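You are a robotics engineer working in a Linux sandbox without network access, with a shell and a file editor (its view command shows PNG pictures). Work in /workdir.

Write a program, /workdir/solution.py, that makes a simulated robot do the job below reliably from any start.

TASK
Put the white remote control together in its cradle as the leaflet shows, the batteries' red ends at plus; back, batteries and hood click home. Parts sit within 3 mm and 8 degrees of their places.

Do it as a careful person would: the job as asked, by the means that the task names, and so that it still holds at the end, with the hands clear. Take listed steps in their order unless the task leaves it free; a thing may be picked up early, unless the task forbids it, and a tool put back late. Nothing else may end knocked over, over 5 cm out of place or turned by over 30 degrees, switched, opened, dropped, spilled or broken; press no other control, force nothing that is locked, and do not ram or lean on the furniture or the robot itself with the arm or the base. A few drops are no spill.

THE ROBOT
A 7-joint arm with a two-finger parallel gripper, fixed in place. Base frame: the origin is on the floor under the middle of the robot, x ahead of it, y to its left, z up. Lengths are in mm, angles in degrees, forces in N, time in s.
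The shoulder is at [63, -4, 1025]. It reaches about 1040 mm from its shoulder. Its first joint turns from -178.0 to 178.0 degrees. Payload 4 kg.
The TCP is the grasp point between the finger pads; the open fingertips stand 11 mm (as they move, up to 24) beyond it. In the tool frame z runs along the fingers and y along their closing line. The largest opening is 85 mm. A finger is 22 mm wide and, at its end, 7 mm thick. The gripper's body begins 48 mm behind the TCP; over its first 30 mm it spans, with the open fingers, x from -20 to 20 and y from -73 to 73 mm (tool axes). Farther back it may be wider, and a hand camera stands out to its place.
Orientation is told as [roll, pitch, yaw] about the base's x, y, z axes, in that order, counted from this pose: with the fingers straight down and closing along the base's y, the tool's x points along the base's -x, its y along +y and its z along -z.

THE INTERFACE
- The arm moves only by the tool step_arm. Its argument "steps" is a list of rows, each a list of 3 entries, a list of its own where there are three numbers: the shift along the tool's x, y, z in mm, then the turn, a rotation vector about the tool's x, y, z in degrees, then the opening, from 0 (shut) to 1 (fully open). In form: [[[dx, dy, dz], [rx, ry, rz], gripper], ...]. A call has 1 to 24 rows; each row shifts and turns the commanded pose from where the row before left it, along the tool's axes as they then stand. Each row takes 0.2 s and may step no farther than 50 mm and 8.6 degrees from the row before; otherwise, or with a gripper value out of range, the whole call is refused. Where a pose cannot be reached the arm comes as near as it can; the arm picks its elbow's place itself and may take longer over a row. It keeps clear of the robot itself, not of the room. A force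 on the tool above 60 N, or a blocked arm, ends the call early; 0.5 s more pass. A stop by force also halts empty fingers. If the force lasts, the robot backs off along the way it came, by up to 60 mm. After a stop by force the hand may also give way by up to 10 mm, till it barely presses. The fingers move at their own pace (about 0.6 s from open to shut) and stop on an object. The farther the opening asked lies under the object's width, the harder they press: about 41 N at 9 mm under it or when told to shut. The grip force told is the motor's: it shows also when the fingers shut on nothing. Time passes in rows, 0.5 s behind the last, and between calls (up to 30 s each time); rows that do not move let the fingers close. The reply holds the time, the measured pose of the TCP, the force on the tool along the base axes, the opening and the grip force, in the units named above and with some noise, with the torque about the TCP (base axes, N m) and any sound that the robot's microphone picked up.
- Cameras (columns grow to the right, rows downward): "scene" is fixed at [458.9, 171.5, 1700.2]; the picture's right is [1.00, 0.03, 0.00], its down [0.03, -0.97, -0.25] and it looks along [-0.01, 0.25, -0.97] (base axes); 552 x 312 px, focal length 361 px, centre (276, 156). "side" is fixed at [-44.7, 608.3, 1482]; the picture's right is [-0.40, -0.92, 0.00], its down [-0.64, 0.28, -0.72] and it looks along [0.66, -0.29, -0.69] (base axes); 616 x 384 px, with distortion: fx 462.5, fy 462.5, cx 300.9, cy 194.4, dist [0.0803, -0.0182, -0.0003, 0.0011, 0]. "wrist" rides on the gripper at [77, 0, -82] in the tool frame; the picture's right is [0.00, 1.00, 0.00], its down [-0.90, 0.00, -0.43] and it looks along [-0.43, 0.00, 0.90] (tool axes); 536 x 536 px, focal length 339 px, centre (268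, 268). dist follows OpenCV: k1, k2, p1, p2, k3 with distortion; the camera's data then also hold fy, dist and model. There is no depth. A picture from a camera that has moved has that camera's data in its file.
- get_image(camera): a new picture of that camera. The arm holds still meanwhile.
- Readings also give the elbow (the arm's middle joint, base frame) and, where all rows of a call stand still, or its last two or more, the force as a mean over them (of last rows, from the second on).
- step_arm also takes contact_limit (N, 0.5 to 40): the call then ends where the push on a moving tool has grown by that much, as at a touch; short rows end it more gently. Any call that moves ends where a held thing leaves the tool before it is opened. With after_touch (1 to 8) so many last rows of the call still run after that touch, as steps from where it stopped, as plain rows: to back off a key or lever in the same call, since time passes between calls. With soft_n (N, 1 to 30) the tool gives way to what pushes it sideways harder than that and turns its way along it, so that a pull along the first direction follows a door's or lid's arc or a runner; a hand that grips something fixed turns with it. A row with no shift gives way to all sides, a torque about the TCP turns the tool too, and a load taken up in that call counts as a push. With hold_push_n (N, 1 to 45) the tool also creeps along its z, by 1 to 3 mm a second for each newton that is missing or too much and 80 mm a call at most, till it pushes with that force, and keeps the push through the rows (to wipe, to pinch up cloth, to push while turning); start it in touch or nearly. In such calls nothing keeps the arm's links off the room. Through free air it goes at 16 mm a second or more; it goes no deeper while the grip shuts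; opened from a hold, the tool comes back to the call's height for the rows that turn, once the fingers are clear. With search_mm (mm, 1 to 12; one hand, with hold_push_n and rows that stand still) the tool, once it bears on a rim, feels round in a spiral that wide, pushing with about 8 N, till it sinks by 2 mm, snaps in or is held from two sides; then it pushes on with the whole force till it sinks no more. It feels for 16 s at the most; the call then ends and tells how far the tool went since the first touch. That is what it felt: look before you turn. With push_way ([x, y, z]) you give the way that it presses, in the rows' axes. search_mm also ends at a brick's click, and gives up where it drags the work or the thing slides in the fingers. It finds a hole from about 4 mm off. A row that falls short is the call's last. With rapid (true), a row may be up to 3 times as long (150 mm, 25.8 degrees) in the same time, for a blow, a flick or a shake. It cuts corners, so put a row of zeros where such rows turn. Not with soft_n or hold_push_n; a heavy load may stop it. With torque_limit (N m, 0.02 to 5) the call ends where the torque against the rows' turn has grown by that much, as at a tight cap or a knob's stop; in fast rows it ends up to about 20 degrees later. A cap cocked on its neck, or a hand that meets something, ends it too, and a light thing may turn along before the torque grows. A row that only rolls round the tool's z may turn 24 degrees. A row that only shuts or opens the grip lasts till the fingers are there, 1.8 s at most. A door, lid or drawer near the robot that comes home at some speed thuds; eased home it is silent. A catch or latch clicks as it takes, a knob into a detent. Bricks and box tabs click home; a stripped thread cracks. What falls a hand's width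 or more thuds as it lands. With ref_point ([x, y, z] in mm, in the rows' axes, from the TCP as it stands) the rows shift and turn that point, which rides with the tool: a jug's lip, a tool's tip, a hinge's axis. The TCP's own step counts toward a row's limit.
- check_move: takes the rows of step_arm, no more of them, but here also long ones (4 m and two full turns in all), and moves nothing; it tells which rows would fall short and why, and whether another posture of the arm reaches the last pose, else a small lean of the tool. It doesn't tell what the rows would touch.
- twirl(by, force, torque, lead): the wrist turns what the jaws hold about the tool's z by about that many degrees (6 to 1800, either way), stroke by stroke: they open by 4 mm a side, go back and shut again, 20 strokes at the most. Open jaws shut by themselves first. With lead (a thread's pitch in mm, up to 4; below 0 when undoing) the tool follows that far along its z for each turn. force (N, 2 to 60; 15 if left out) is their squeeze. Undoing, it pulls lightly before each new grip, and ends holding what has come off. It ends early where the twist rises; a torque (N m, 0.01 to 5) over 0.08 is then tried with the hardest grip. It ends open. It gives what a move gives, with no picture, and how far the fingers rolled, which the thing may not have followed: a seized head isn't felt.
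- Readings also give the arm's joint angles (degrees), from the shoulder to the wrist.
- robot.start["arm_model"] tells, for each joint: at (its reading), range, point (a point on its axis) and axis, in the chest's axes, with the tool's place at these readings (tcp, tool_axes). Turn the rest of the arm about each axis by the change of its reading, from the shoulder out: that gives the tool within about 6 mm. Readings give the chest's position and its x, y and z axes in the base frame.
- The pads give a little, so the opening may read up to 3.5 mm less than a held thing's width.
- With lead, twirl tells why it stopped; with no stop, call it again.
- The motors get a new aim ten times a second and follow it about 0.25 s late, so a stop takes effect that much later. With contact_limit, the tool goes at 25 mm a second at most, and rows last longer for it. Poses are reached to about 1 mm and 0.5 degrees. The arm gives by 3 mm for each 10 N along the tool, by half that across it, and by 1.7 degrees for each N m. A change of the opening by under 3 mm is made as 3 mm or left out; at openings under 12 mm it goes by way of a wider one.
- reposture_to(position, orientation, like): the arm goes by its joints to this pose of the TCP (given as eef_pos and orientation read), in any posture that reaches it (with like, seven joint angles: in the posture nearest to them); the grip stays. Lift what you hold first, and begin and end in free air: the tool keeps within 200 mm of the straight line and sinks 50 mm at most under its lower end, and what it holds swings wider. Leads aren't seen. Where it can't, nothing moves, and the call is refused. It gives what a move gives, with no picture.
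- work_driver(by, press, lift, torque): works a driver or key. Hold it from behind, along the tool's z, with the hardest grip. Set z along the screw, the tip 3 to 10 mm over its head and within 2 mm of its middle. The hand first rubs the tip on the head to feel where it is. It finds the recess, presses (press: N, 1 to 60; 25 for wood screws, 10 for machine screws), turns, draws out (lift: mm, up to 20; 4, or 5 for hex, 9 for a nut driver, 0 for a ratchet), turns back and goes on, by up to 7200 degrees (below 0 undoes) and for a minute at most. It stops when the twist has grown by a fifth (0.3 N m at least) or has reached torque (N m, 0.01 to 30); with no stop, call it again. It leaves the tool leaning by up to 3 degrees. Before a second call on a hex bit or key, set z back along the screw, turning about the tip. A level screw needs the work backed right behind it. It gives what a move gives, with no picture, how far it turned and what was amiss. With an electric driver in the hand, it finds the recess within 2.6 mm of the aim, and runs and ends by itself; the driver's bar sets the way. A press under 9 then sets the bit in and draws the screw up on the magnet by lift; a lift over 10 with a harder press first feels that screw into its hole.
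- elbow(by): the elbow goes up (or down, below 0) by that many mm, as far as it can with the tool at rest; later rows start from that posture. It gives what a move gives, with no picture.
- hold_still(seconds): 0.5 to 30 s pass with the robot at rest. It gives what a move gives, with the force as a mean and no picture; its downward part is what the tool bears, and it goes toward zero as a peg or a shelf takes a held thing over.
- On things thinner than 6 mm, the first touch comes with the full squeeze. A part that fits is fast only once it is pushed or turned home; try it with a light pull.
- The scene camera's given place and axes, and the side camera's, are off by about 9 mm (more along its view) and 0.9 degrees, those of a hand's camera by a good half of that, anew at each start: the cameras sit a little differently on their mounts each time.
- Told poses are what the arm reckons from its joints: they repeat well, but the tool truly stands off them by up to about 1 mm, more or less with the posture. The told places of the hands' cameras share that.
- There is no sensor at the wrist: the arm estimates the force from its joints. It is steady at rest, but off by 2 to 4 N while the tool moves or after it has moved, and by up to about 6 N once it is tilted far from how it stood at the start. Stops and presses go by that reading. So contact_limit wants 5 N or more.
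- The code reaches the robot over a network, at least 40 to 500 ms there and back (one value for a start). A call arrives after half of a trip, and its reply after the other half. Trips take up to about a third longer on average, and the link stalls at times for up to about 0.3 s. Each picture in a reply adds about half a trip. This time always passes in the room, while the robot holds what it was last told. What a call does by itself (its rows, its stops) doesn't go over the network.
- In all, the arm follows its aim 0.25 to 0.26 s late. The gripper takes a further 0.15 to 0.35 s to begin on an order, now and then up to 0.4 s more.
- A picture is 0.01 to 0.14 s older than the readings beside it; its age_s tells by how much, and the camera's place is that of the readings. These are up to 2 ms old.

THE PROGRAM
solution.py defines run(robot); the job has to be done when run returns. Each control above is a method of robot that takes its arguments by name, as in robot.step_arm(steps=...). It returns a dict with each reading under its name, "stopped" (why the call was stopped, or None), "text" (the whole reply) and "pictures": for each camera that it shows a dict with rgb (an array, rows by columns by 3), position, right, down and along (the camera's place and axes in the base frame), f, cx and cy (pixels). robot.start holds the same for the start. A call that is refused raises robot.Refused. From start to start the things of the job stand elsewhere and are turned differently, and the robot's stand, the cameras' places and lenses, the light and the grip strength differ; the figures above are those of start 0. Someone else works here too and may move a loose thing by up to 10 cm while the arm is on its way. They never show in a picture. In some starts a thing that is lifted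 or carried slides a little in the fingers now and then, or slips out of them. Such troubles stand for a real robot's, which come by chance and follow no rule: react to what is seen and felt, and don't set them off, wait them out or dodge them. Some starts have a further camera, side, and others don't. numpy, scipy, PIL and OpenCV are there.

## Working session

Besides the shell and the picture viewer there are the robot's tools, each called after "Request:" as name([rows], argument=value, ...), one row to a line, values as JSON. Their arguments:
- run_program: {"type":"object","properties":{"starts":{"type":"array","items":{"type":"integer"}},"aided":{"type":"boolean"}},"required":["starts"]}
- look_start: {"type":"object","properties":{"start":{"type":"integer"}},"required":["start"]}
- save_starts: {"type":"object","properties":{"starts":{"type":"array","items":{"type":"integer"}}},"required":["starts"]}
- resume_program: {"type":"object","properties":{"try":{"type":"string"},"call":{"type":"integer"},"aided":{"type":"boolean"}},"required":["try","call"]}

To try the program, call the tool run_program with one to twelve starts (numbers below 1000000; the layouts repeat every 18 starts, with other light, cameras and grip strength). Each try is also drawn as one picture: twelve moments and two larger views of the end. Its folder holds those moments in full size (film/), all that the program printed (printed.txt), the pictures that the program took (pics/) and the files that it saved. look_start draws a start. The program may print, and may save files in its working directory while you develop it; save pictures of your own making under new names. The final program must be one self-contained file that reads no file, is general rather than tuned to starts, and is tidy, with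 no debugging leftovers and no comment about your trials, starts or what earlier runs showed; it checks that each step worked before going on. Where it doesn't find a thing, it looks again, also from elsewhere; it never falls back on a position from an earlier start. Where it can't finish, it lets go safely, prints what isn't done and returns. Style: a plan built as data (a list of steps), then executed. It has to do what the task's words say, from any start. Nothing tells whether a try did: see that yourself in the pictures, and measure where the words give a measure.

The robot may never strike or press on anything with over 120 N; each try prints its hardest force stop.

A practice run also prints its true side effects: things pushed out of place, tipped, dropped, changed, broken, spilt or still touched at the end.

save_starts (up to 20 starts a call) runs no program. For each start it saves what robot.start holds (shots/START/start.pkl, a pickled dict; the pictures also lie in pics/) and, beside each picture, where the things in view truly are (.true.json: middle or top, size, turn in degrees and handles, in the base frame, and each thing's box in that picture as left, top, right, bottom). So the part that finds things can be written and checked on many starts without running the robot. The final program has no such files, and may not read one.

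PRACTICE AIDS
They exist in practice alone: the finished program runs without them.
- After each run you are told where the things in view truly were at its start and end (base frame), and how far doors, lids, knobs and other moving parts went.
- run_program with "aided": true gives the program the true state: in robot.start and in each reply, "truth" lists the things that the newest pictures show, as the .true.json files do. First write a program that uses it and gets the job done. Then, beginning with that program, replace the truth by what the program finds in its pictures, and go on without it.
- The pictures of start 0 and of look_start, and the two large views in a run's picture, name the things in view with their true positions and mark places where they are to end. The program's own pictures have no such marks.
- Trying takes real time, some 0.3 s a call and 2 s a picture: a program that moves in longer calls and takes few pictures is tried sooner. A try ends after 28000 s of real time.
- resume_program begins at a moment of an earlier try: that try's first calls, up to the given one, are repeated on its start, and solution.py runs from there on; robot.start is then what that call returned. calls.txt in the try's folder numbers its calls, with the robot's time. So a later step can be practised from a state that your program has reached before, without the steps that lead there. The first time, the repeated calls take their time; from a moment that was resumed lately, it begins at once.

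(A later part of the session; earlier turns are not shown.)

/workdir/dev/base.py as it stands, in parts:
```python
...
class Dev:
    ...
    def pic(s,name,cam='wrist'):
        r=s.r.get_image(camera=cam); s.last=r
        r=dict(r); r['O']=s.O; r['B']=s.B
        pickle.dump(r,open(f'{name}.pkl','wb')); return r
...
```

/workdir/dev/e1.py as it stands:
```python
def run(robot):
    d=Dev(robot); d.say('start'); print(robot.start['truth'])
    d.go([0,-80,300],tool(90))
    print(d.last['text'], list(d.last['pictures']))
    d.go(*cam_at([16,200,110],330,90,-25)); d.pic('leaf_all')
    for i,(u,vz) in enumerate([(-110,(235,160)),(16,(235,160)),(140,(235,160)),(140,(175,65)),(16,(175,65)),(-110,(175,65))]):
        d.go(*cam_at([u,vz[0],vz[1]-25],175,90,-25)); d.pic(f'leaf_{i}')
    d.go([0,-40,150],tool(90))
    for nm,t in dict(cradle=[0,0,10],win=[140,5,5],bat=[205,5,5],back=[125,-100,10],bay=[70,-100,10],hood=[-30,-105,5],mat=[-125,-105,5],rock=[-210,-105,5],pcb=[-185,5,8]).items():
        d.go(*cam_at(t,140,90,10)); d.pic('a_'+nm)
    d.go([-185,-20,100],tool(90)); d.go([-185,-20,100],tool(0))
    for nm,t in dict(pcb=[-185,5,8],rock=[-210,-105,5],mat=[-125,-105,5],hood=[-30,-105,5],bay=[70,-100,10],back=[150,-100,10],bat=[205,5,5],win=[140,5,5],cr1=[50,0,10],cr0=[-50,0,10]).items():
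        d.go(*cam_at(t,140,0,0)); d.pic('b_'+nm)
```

Request:
run_program(starts=[0], aided=true)

```text
start 0: the program crashed; ended at 4 s after 3 calls; force stops 0; side effects: none; picture: runs/003_start0/film.png
truly, at the start (base frame, mm): round blue rocker middle [332.0, 530.0, 785.0], turned -45.0 degrees; black key mat middle [392.0, 470.0, 785.0], turned -45.0 degrees; green circuit board middle [428.0, 591.0, 789.0], turned -45.0 degrees; red window middle [658.0, 361.0, 788.0], turned -45.0 degrees; back shell middle [573.0, 297.0, 787.0], turned -45.0 degrees; yellow battery middle [686.0, 297.0, 785.0], turned -45.0 degrees; yellow battery middle [721.0, 332.0, 785.0], turned -45.0 degrees; white battery hood middle [460.0, 403.0, 784.0], turned -45.0 degrees; thick cradle board middle [523.0, 424.0, 766.0], turned -45.0 degrees; front shell middle [555.0, 456.0, 791.0], turned -45.0 degrees
truly, at the end (base frame, mm): round blue rocker middle [332.0, 530.0, 785.0], turned -45.0 degrees; black key mat middle [392.0, 470.0, 785.0], turned -45.0 degrees; green circuit board middle [428.0, 591.0, 789.0], turned -45.0 degrees; red window middle [658.0, 361.0, 788.0], turned -45.0 degrees; back shell middle [573.0, 297.0, 787.0], turned -45.0 degrees; yellow battery middle [686.0, 297.0, 785.0], turned -45.0 degrees; yellow battery middle [721.0, 332.0, 785.0], turned -45.0 degrees; white battery hood middle [460.0, 403.0, 784.0], turned -45.0 degrees; front shell middle [555.0, 456.0, 791.0], turned -45.0 degrees; remote leaflet middle [701.0, 623.0, 873.0], turned -43.0 degrees; thick cradle board middle [523.0, 424.0, 766.0], turned -45.0 degrees; blue bottle cap middle [832.0, 746.0, 898.0], turned -135.0 degrees; frosted bottle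 middle [832.0, 746.0, 821.0], turned -135.0 degrees
2.0]}, {'name': 'red window', 'centre': [658.0, 361.0, 788.0], 'size': [3.0, 26.0, 12.0], 'yaw': -45.0, 'tilt': 0, 'foot_top_z': [782.0, 794.0]}, {'name': 'back shell', 'centre': [573.0, 297.0, 787.0], 'size': [172.0, 48.0, 14.0], 'yaw': -45.0, 'tilt': 0, 'foot_top_z': [780.0, 794.0]}, {'name': 'yellow battery', 'centre': [686.0, 297.0, 785.0], 'size': [44.0, 10.0, 10.0], 'yaw': -45.0, 'tilt': 0, 'foot_top_z': [780.0, 790.0]}, {'name': 'yellow battery', 'centre': [721.0, 332.0, 785.0], 'size': [44.0, 10.0, 10.0], 'yaw': -45.0, 'tilt': 0, 'foot_top_z': [780.0, 790.0]}, {'name': 'white battery hood', 'centre': [460.0, 403.0, 784.0], 'size': [52.0, 48.0, 8.0], 'yaw': -45.0, 'tilt': 0, 'foot_top_z': [780.0, 788.0]}, {'name': 'thick cradle board', 'centre': [523.0, 424.0, 766.0], 'size': [500.0, 260.0, 53.0], 'yaw': -45.0, 'tilt': 0, 'foot_top_z': [740.0, 793.0]}, {'name': 'front shell', 'centre': [555.0, 456.0, 791.0], 'size': [172.0, 48.0, 10.0], 'yaw': -45.0, 'tilt': 0, 'foot_top_z': [786.0, 796.0]}]
[go] t=2.1 p=[  0.57 -80.33 299.7 ] e=[ 0.1  0.2 90.1] F=[0.6 1.5 0.1] T=[-0.21 -0.04  0.06] gap=85.3 gf=0.2 stop=None []
time: 2.1
eef_pos: [498.6, 398.8, 1079.7]
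orientation: [0.1, 0.2, 45.1]
force: [1.5, 0.6, 0.1]
torque: [-0.17, 0.12, 0.06]
finger_gap: 85.3
grip_force: 0.2
joint angles: [34.5, 44.5, -25.2, 36.7, 17.5, 101.4, 175.5]
elbow: [305.1, 161.1, 1326.9]
joints allow a turn about the tool's z of: [360.0, 0.0]
chest position: [0.0, 0.0, 1024.7]
chest axes: [[1.0, 0.0, 0.0], [0.0, 1.0, 0.0], [0.0, 0.0, 1.0]] []
[go] t=3.8 p=[ 15.91  49.71 280.1 ] e=[  0. -25.  90.] F=[ 1.2  0.2 -0.5] T=[-0.12  0.33  0.11] gap=85.3 gf=0.0 stop=None []
Traceback (most recent call last):
  File "solution.py", line 51, in run
    d.go(*cam_at([u,vz[0],vz[1]-25],175,90,-25)); d.pic(f'leaf_{i}')
    ~~~~^^^^^^^^^^^^^^^^^^^^^^^^^^^^^^^^^^^^^^^^
  File "solution.py", line 20, in go
    p0,Rc=s.pose()
          ~~~~~~^^
  File "solution.py", line 15, in pose
    p,R=pose_of(s.last); return s.B.T@(p-s.O), s.B.T@R
        ~~~~~~~^^^^^^^^
  File "solution.py", line 7, in pose_of
    def pose_of(r): return np.array(r['eef_pos'],float), Rot.from_euler('xyz',r['orientation'],degrees=True).as_matrix()@R0
                                    ~^^^^^^^^^^^
KeyError: 'eef_pos'
```

```bash
cd /workdir && ls -R runs/003_start0 | head -40; python3 - <<'E'
import pickle
r=pickle.load(open('/workdir/runs/003_start0/leaf_all.pkl','rb'))
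print({k:v for k,v in r.items() if k not in('pictures','truth')}); print({k:v for k,v in r['pictures']['wrist'].items() if k!='rgb'})
E
sed -i "s/r=s.r.get_image(camera=cam); s.last=r/r=s.r.get_image(camera=cam)/; s/r=dict(r); r\['O'\]=s.O/r=dict(r); r['last']={k:v for k,v in s.last.items() if k!='pictures'}; r['O']=s.O/" dev/base.py
sed -i "s/; print(robot.start\['truth'\])//" dev/e1.py
cat dev/base.py dev/e1.py > solution.py
```

```text
runs/003_start0:
calls.txt
film
film.png
leaf_all.pkl
pics
printed.txt
solution.py

runs/003_start0/film:
00_0s.png
01_0s.png
02_0s.png
03_0s.png
04_0s.png
05_0s.png
06_4s.png
07_4s.png
08_4s.png
09_4s.png
10_4s.png
11_4s.png

runs/003_start0/pics:
000_scene.json
000_scene.png
000_side.json
000_side.png
000_wrist.json
000_wrist.png
003_wrist.json
003_wrist.png
{'stopped': None, 'text': 'taken', 'taken': '', 'O': array([555., 456., 780.]), 'B': array([[ 0.70710678,  0.70710678,  0.        ],
       [-0.70710678,  0.70710678, -0.        ],
       [-0.        ,  0.        ,  1.        ]])}
{'position': array([ 527.6,  406.7, 1100.1]), 'right': array([-7.076e-01,  7.066e-01, -4.000e-04]), 'down': array([0.4483, 0.4494, 0.7727]), 'along': array([ 0.5462,  0.5465, -0.6347]), 'f': 339.2, 'cx': 268.0, 'cy': 268.0, 'age_s': 0.027}
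```

Request:
run_program(starts=[0], aided=true)

```text
start 0: the program ran to its end; ended at 60 s after 56 calls; force stops 0; side effects: none; picture: runs/004_start0/film.png
truly, at the start (base frame, mm): round blue rocker middle [332.0, 530.0, 785.0], turned -45.0 degrees; black key mat middle [392.0, 470.0, 785.0], turned -45.0 degrees; green circuit board middle [428.0, 591.0, 789.0], turned -45.0 degrees; red window middle [658.0, 361.0, 788.0], turned -45.0 degrees; back shell middle [573.0, 297.0, 787.0], turned -45.0 degrees; yellow battery middle [686.0, 297.0, 785.0], turned -45.0 degrees; yellow battery middle [721.0, 332.0, 785.0], turned -45.0 degrees; white battery hood middle [460.0, 403.0, 784.0], turned -45.0 degrees; thick cradle board middle [523.0, 424.0, 766.0], turned -45.0 degrees; front shell middle [555.0, 456.0, 791.0], turned -45.0 degrees
truly, at the end (base frame, mm): round blue rocker middle [332.0, 530.0, 785.0], turned -45.0 degrees; black key mat middle [392.0, 470.0, 785.0], turned -45.0 degrees; green circuit board middle [428.0, 591.0, 789.0], turned -45.0 degrees; red window middle [658.0, 361.0, 788.0], turned -45.0 degrees; back shell middle [573.0, 297.0, 787.0], turned -45.0 degrees; yellow battery middle [686.0, 297.0, 785.0], turned -45.0 degrees; yellow battery middle [721.0, 332.0, 785.0], turned -45.0 degrees; white battery hood middle [460.0, 403.0, 784.0], turned -45.0 degrees; front shell middle [555.0, 456.0, 791.0], turned -45.0 degrees; thick cradle board middle [523.0, 424.0, 766.0], turned -45.0 degrees; remote leaflet middle [701.0, 623.0, 873.0], turned -43.0 degrees; frosted bottle middle [832.0, 746.0, 821.0], turned -135.0 degrees; blue bottle cap middle [832.0, 746.0, 898.0], turned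 -135.0 degrees
truly, parts that move: wipe pack lid turns from 0 (shut) to 150 (open) degrees: -0 at the start, -0 to -0 on the way, -0 at the end
: row 1 (row 1: joint 7 at its end (1 is at the shoulder); short by 30.0 mm and 1.0 degrees)']
[go] t=25.9 p=[124.17 -75.52  51.4 ] e=[ 0.1  9.6 90. ] F=[ 1.   0.8 -0.5] T=[-0.25  0.2  -0.07] gap=85.3 gf=0.0 stop=None []
[go] t=27.4 p=[ 70.36 -75.87  51.9 ] e=[ 0.1 10.2 90.1] F=[ 1.1  1.3 -1.9] T=[-0.11  0.15  0.12] gap=85.3 gf=0.1 stop=None []
[go] t=29.9 p=[-28.92 -80.12  46.2 ] e=[ 0.  10.2 90. ] F=[1.  0.6 0.6] T=[-0.07  0.17  0.09] gap=85.3 gf=0.1 stop=None []
[go] t=31.5 p=[-124.24  -81.25   46.2 ] e=[-0.6  9.9 89.8] F=[ 0.4  0.4 -0.3] T=[-0.03  0.08  0.15] gap=85.3 gf=0.1 stop=None []
[go] t=33.2 p=[-210.93  -80.26   47.9 ] e=[ 0.1  9.6 90. ] F=[-0.6  1.6 -0.5] T=[-0.26 -0.12 -0.02] gap=85.3 gf=0.1 stop=None []
[go] t=35.4 p=[-195.23  -17.61   47.9 ] e=[ 0.5  9.7 90.1] F=[1.  0.6 0.5] T=[-0.06  0.11  0.  ] gap=85.3 gf=0.0 stop=None ['out of reach, approached as far as the arm can: row 2 (row 2: joint 4 at its end (1 is at the shoulder); short by 10.0 mm and 0.0 degrees)']
[go] t=38.1 p=[-186.39  -19.37  100.3 ] e=[-0.2  0.1 90. ] F=[0.2 0.8 0.9] T=[-0.16  0.08  0.1 ] gap=85.3 gf=0.0 stop=None []
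[go] t=41.9 p=[-184.27  -20.51  100.5 ] e=[-0.2  0.1  0.1] F=[-0.4  0.1  0.5] T=[-0.09 -0.05  0.03] gap=85.3 gf=0.0 stop=None []
[go] t=43.2 p=[-168.57    4.95   53.1 ] e=[0.2 0.1 0.1] F=[-0.1  0.8  0.6] T=[-0.24 -0.01  0.15] gap=85.3 gf=0.1 stop=None []
[go] t=45.0 p=[-192.97 -105.01   51.4 ] e=[ 0.1 -0.1  0. ] F=[1.2 0.9 0.5] T=[-0.18  0.24  0.1 ] gap=85.3 gf=0.1 stop=None []
[go] t=46.7 p=[-108.82 -105.43   50.1 ] e=[0.  0.1 0.1] F=[-0.5  1.8  0. ] T=[-0.29 -0.06  0.05] gap=85.3 gf=0.1 stop=None []
[go] t=48.3 p=[ -12.87 -105.64   49.5 ] e=[ 0.   0.1 -0.2] F=[0.8 1.3 0.7] T=[-0.17  0.08  0.06] gap=85.3 gf=0.1 stop=None []
[go] t=49.9 p=[ 86.83 -99.84  56.3 ] e=[ 0.   0.1 -0.2] F=[-0.3  0.8 -0.3] T=[-0.28  0.08  0.05] gap=85.3 gf=0.0 stop=None []
[go] t=52.1 p=[165.46 -98.15  56.2 ] e=[ 0.  -0.3  0.2] F=[ 0.6 -0.5  0.5] T=[0.13 0.01 0.09] gap=85.3 gf=0.1 stop=None []
[go] t=55.0 p=[223.73   4.38  49.7 ] e=[-0.1 -0.1  0.2] F=[-0.4  1.3  1. ] T=[-0.18  0.01  0.04] gap=85.3 gf=0.0 stop=None []
[go] t=56.5 p=[157.47   4.74  50.9 ] e=[-0.1 -0.2 -0.3] F=[0.1 0.7 0.2] T=[-0.18  0.01  0.09] gap=85.3 gf=0.1 stop=None []
[go] t=58.1 p=[66.61 -0.14 55.5 ] e=[-0.1  0.1 -0.3] F=[ 0.4  0.6 -0.7] T=[-0.01  0.12  0.09] gap=85.3 gf=0.1 stop=None []
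[go] t=59.9 p=[-34.08   0.14  57.1 ] e=[-0.1  0.2  0.3] F=[ 1.5  0.8 -0.8] T=[-0.1   0.21  0.07] gap=85.3 gf=0.0 stop=None []
```

```bash
cd /workdir && cat runs/004_start0/printed.txt | cut -c1-260 | head -36; cat > dev/mont.py <<'E'
import sys,pickle,numpy as np,cv2
def load(f):
    if f.endswith('.pkl'):
        r=pickle.load(open(f,'rb')); return list(r['pictures'].values())[0]['rgb'][:,:,::-1].copy()
    return cv2.imread(f)
def mont(out,files,cols=3,scale=1.0,crop=None):
    ims=[]
    for f in files:
        im=load(f)
        if crop: im=im[crop[1]:crop[3],crop[0]:crop[2]]
        im=cv2.resize(im,None,fx=scale,fy=scale,interpolation=cv2.INTER_CUBIC)
        cv2.putText(im,f.split('/')[-1],(4,14),0,.5,(0,255,255),1); ims.append(im)
    h=max(i.shape[0] for i in ims);w=max(i.shape[1] for i in ims)
    M=np.zeros((h*((len(ims)+cols-1)//cols),w*min(cols,len(ims)),3),np.uint8)
    for k,i in enumerate(ims): M[k//cols*h:k//cols*h+i.shape[0],k%cols*w:k%cols*w+i.shape[1]]=i
    cv2.imwrite(out,M)
if __name__=='__main__':
    a=sys.argv; crop=None if a[4]=='-' else [int(x) for x in a[4].split(',')]
    mont(a[1],a[5:],int(a[2]),float(a[3]),crop)
E
python3 dev/mont.py pics/m.png 3 1.2 - runs/004_start0/leaf_[0-5].pkl; python3 dev/mont.py pics/m2.png 1 2 - runs/004_start0/leaf_all.pkl
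```

```text
[start] t=0.0 p=[  -6.15 -258.87  315.7 ] e=[ 0.  0. 45.] F=[0. 0. 0.] T=[0. 0. 0.] gap=85.3 gf=0.1 stop=None []
[go] t=2.1 p=[ -0.35 -79.83 299.5 ] e=[ 0.   0.1 89.9] F=[-0.1  1.6  0.6] T=[-0.24 -0.11  0.09] gap=85.3 gf=0.2 stop=None []
time: 2.1
eef_pos: [498.3, 399.8, 1079.5]
orientation: [0.0, 0.1, 44.9]
force: [1.1, 1.2, 0.6]
torque: [-0.25, 0.09, 0.09]
finger_gap: 85.3
grip_force: 0.2
joint angles: [34.6, 44.4, -25.1, 36.9, 17.7, 101.1, 175.2]
elbow: [304.1, 161.1, 1326.9]
joints allow a turn about the tool's z of: [360.0, 0.0]
chest position: [0.0, 0.0, 1024.7]
chest axes: [[1.0, 0.0, 0.0], [0.0, 1.0, 0.0], [0.0, 0.0, 1.0]] []
[go] t=3.6 p=[ 16.19  49.43 280.  ] e=[ -0.2 -24.9  90.2] F=[ 1.3 -0.1  0. ] T=[-0.13  0.32  0.17] gap=85.3 gf=0.0 stop=None []
[go] t=5.9 p=[-57.56 139.72 236.  ] e=[  0.3 -25.1  90. ] F=[1.7 0.1 0.4] T=[-0.24  0.27  0.  ] gap=85.3 gf=0.0 stop=None ['out of reach, approached as far as the arm can: row 4 (row 4: joint 7 at its end (1 is at the shoulder); short by 18.0 mm and 0.0 degree
[go] t=7.6 p=[-55.37 141.49 235.6 ] e=[  0.3 -25.2  90. ] F=[1.  0.6 0.6] T=[-0.35  0.33 -0.02] gap=85.3 gf=0.1 stop=None ['out of reach, approached as far as the arm can: row 1 (row 1: joint 7 at its end (1 is at the shoulder); short by 31.0 mm and 0.0 degree
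[go] t=8.8 p=[-51.55 141.35 234.6 ] e=[  0.3 -25.1  90. ] F=[1.2 0.9 0.2] T=[-0.33  0.31  0.06] gap=85.3 gf=0.1 stop=None ['out of reach, approached as far as the arm can: row 1 (row 1: joint 7 at its end (1 is at the shoulder); short by 30.0 mm and 0.0 degree
[go] t=12.1 p=[118.09 140.71 123.6 ] e=[ -0.1 -25.3  89.7] F=[ 0.5  1.1 -0.4] T=[-0.3   0.12  0.07] gap=85.3 gf=0.0 stop=None ['out of reach, approached as far as the arm can: row 6 (row 6: joint 7 at its end (1 is at the shoulder); short by 23.0 mm and 0.0 de
[go] t=13.9 p=[ 16.62 144.46 110.8 ] e=[  0.2 -24.9  89.9] F=[1.5 1.5 0.8] T=[-0.35  0.36 -0.04] gap=85.3 gf=0.0 stop=None []
[go] t=15.8 p=[-110.1   143.75  110.1 ] e=[  0.1 -24.9  89.9] F=[ 1.7  1.6 -0.6] T=[-0.3   0.32  0.1 ] gap=85.3 gf=0.0 stop=None []
[go] t=18.0 p=[ -1.2  -40.38 150.3 ] e=[ 0.1 -0.7 90.2] F=[ 0.5  0.6 -0.4] T=[-0.07  0.21 -0.01] gap=85.3 gf=0.2 stop=None []
[go] t=20.7 p=[ 1.34  5.73 75.3 ] e=[-0.3  7.4 89.6] F=[ 0.5  0.2 -0.5] T=[-0.05  0.06 -0.02] gap=85.3 gf=0.0 stop=None ['out of reach, approached as far as the arm can: row 3 (row 3: joint 7 at its end (1 is at the shoulder); short by 30.0 mm and 3.0 degrees)
[go] t=22.0 p=[11.53  5.73 72.  ] e=[-0.3  7.5 89.6] F=[-0.   0.1 -0.2] T=[-0.04  0.01  0.03] gap=85.3 gf=0.0 stop=None ['out of reach, approached as far as the arm can: row 1 (row 1: joint 7 at its end (1 is at the shoulder); short by 25.0 mm and 1.0 degrees)
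[go] t=23.2 p=[21.07  5.66 70.9 ] e=[-0.3  7.4 89.7] F=[0.1 0.4 0.3] T=[ 0.01 -0.11  0.13] gap=85.3 gf=0.0 stop=None ['out of reach, approached as far as the arm can: row 1 (row 1: joint 7 at its end (1 is at the shoulder); short by 30.0 mm and 1.0 degrees)']
[go] t=25.9 p=[124.17 -75.52  51.4 ] e=[ 0.1  9.6 90. ] F=[ 1.   0.8 -0.5] T=[-0.25  0.2  -0.07] gap=85.3 gf=0.0 stop=None []
[go] t=27.4 p=[ 70.36 -75.87  51.9 ] e=[ 0.1 10.2 90.1] F=[ 1.1  1.3 -1.9] T=[-0.11  0.15  0.12] gap=85.3 gf=0.1 stop=None []
[go] t=29.9 p=[-28.92 -80.12  46.2 ] e=[ 0.  10.2 90. ] F=[1.  0.6 0.6] T=[-0.07  0.17  0.09] gap=85.3 gf=0.1 stop=None []
[go] t=31.5 p=[-124.24  -81.25   46.2 ] e=[-0.6  9.9 89.8] F=[ 0.4  0.4 -0.3] T=[-0.03  0.08  0.15] gap=85.3 gf=0.1 stop=None []
[go] t=33.2 p=[-210.93  -80.26   47.9 ] e=[ 0.1  9.6 90. ] F=[-0.6  1.6 -0.5] T=[-0.26 -0.12 -0.02] gap=85.3 gf=0.1 stop=None []
[go] t=35.4 p=[-195.23  -17.61   47.9 ] e=[ 0.5  9.7 90.1] F=[1.  0.6 0.5] T=[-0.06  0.11  0.  ] gap=85.3 gf=0.0 stop=None ['out of reach, approached as far as the arm can: row 2 (row 2: joint 4 at its end (1 is at the shoulder); short by 10.0 mm and 0.0 degre
[go] t=38.1 p=[-186.39  -19.37  100.3 ] e=[-0.2  0.1 90. ] F=[0.2 0.8 0.9] T=[-0.16  0.08  0.1 ] gap=85.3 gf=0.0 stop=None []
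[go] t=41.9 p=[-184.27  -20.51  100.5 ] e=[-0.2  0.1  0.1] F=[-0.4  0.1  0.5] T=[-0.09 -0.05  0.03] gap=85.3 gf=0.0 stop=None []
[go] t=43.2 p=[-168.57    4.95   53.1 ] e=[0.2 0.1 0.1] F=[-0.1  0.8  0.6] T=[-0.24 -0.01  0.15] gap=85.3 gf=0.1 stop=None []
[go] t=45.0 p=[-192.97 -105.01   51.4 ] e=[ 0.1 -0.1  0. ] F=[1.2 0.9 0.5] T=[-0.18  0.24  0.1 ] gap=85.3 gf=0.1 stop=None []
[go] t=46.7 p=[-108.82 -105.43   50.1 ] e=[0.  0.1 0.1] F=[-0.5  1.8  0. ] T=[-0.29 -0.06  0.05] gap=85.3 gf=0.1 stop=None []
```

View /workdir/pics/m.png

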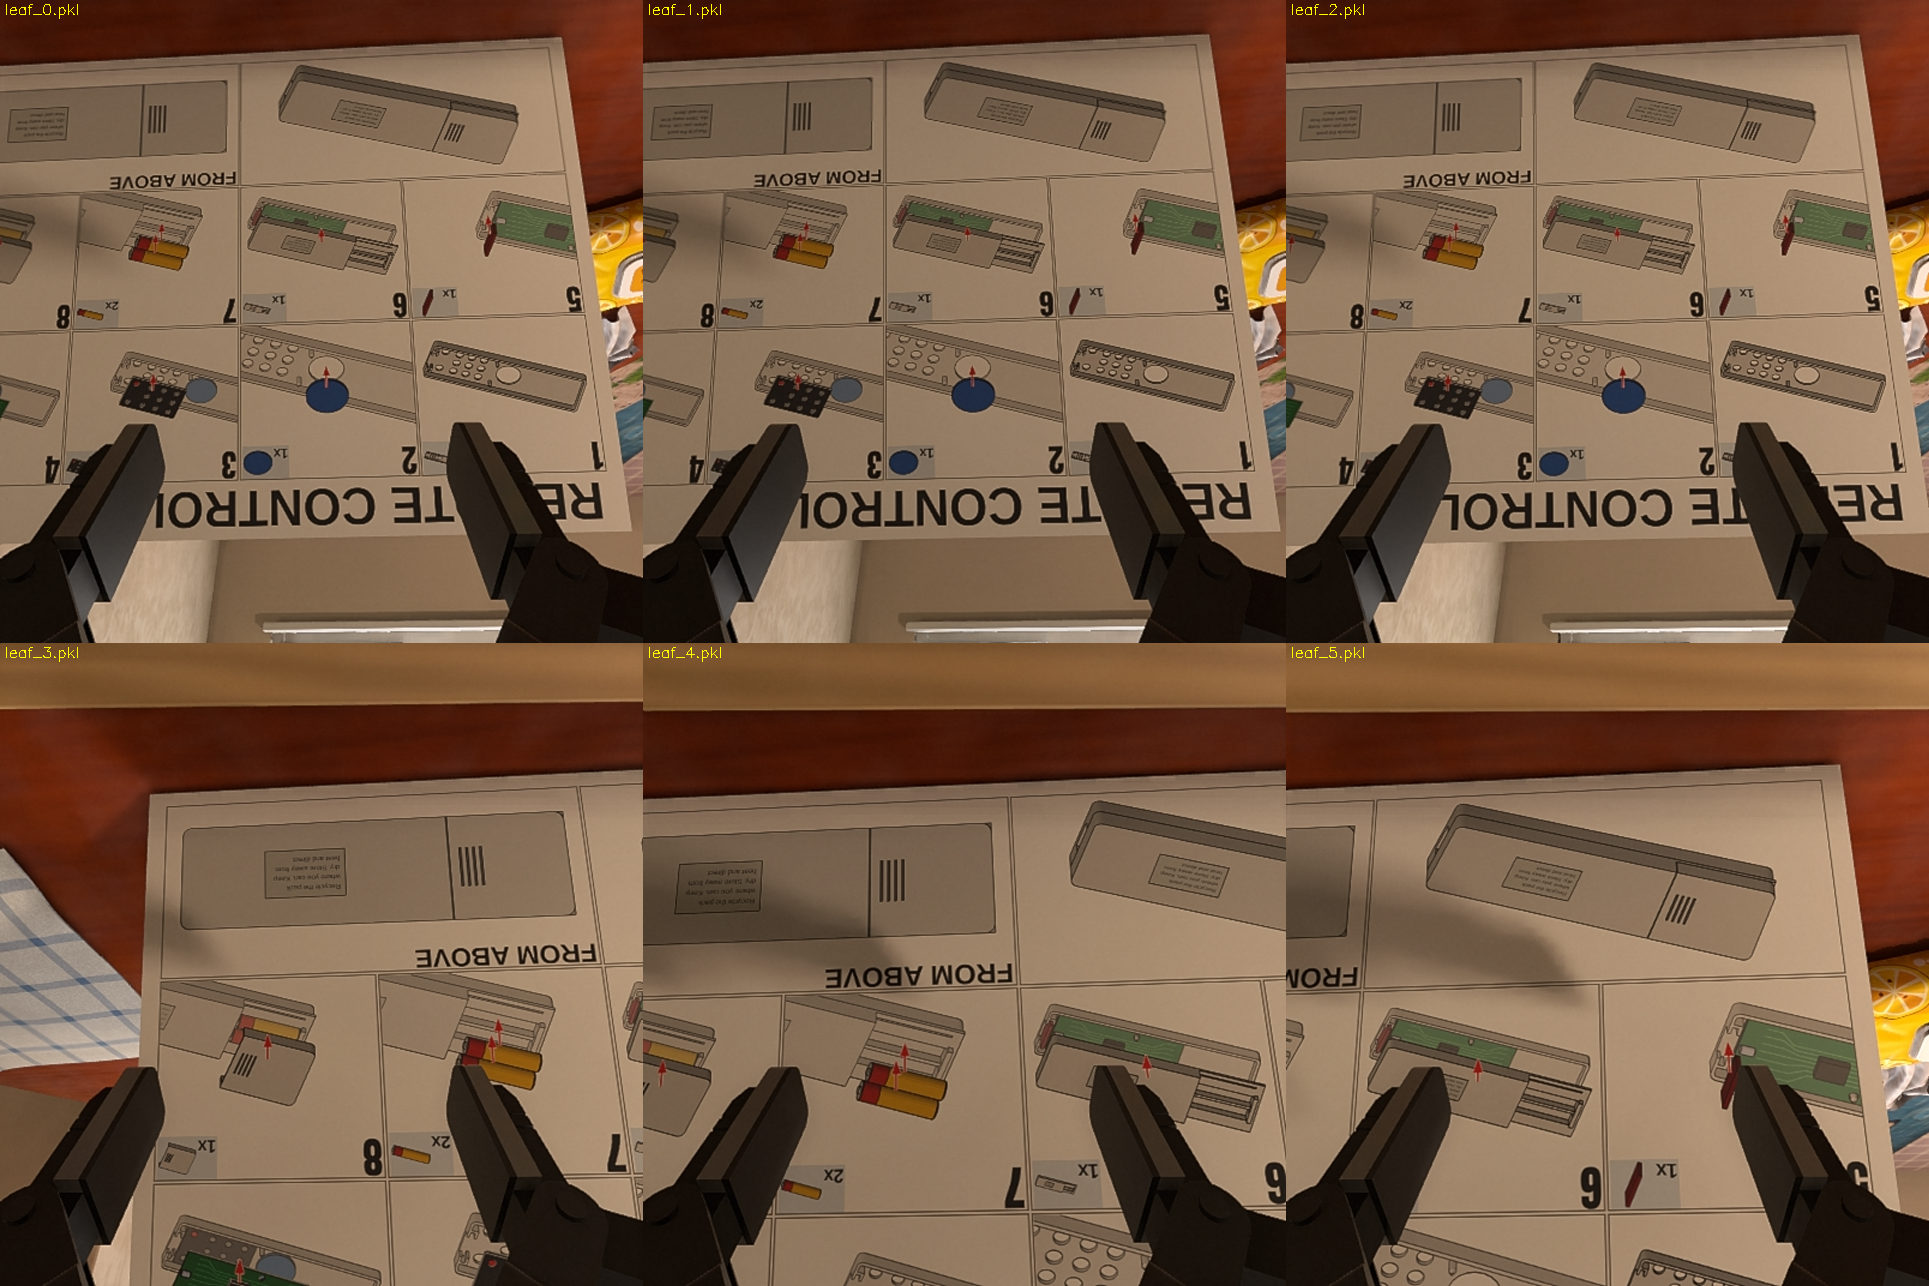

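View /workdir/pics/m2.png

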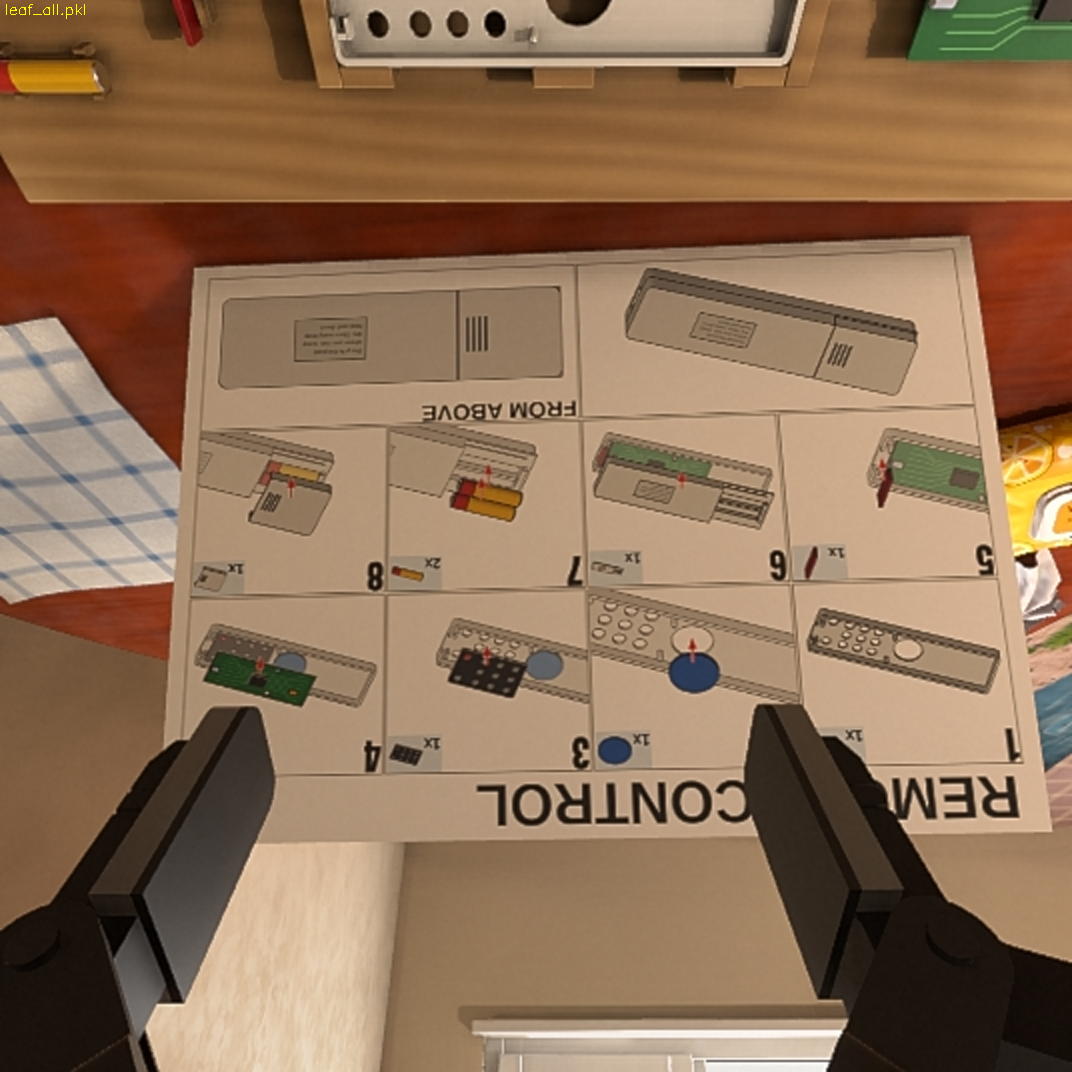

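```bash
cd /workdir && R=runs/004_start0; python3 dev/mont.py pics/m.png 3 1.5 50,60,486,400 $R/a_{cradle,back,bay,hood,mat,rock,pcb}.pkl; python3 dev/mont.py pics/m2.png 3 2.2 120,100,416,400 $R/b_{pcb,rock,mat,hood,bay,back,bat,win,cr1}.pkl
```

```text
(no output)
```

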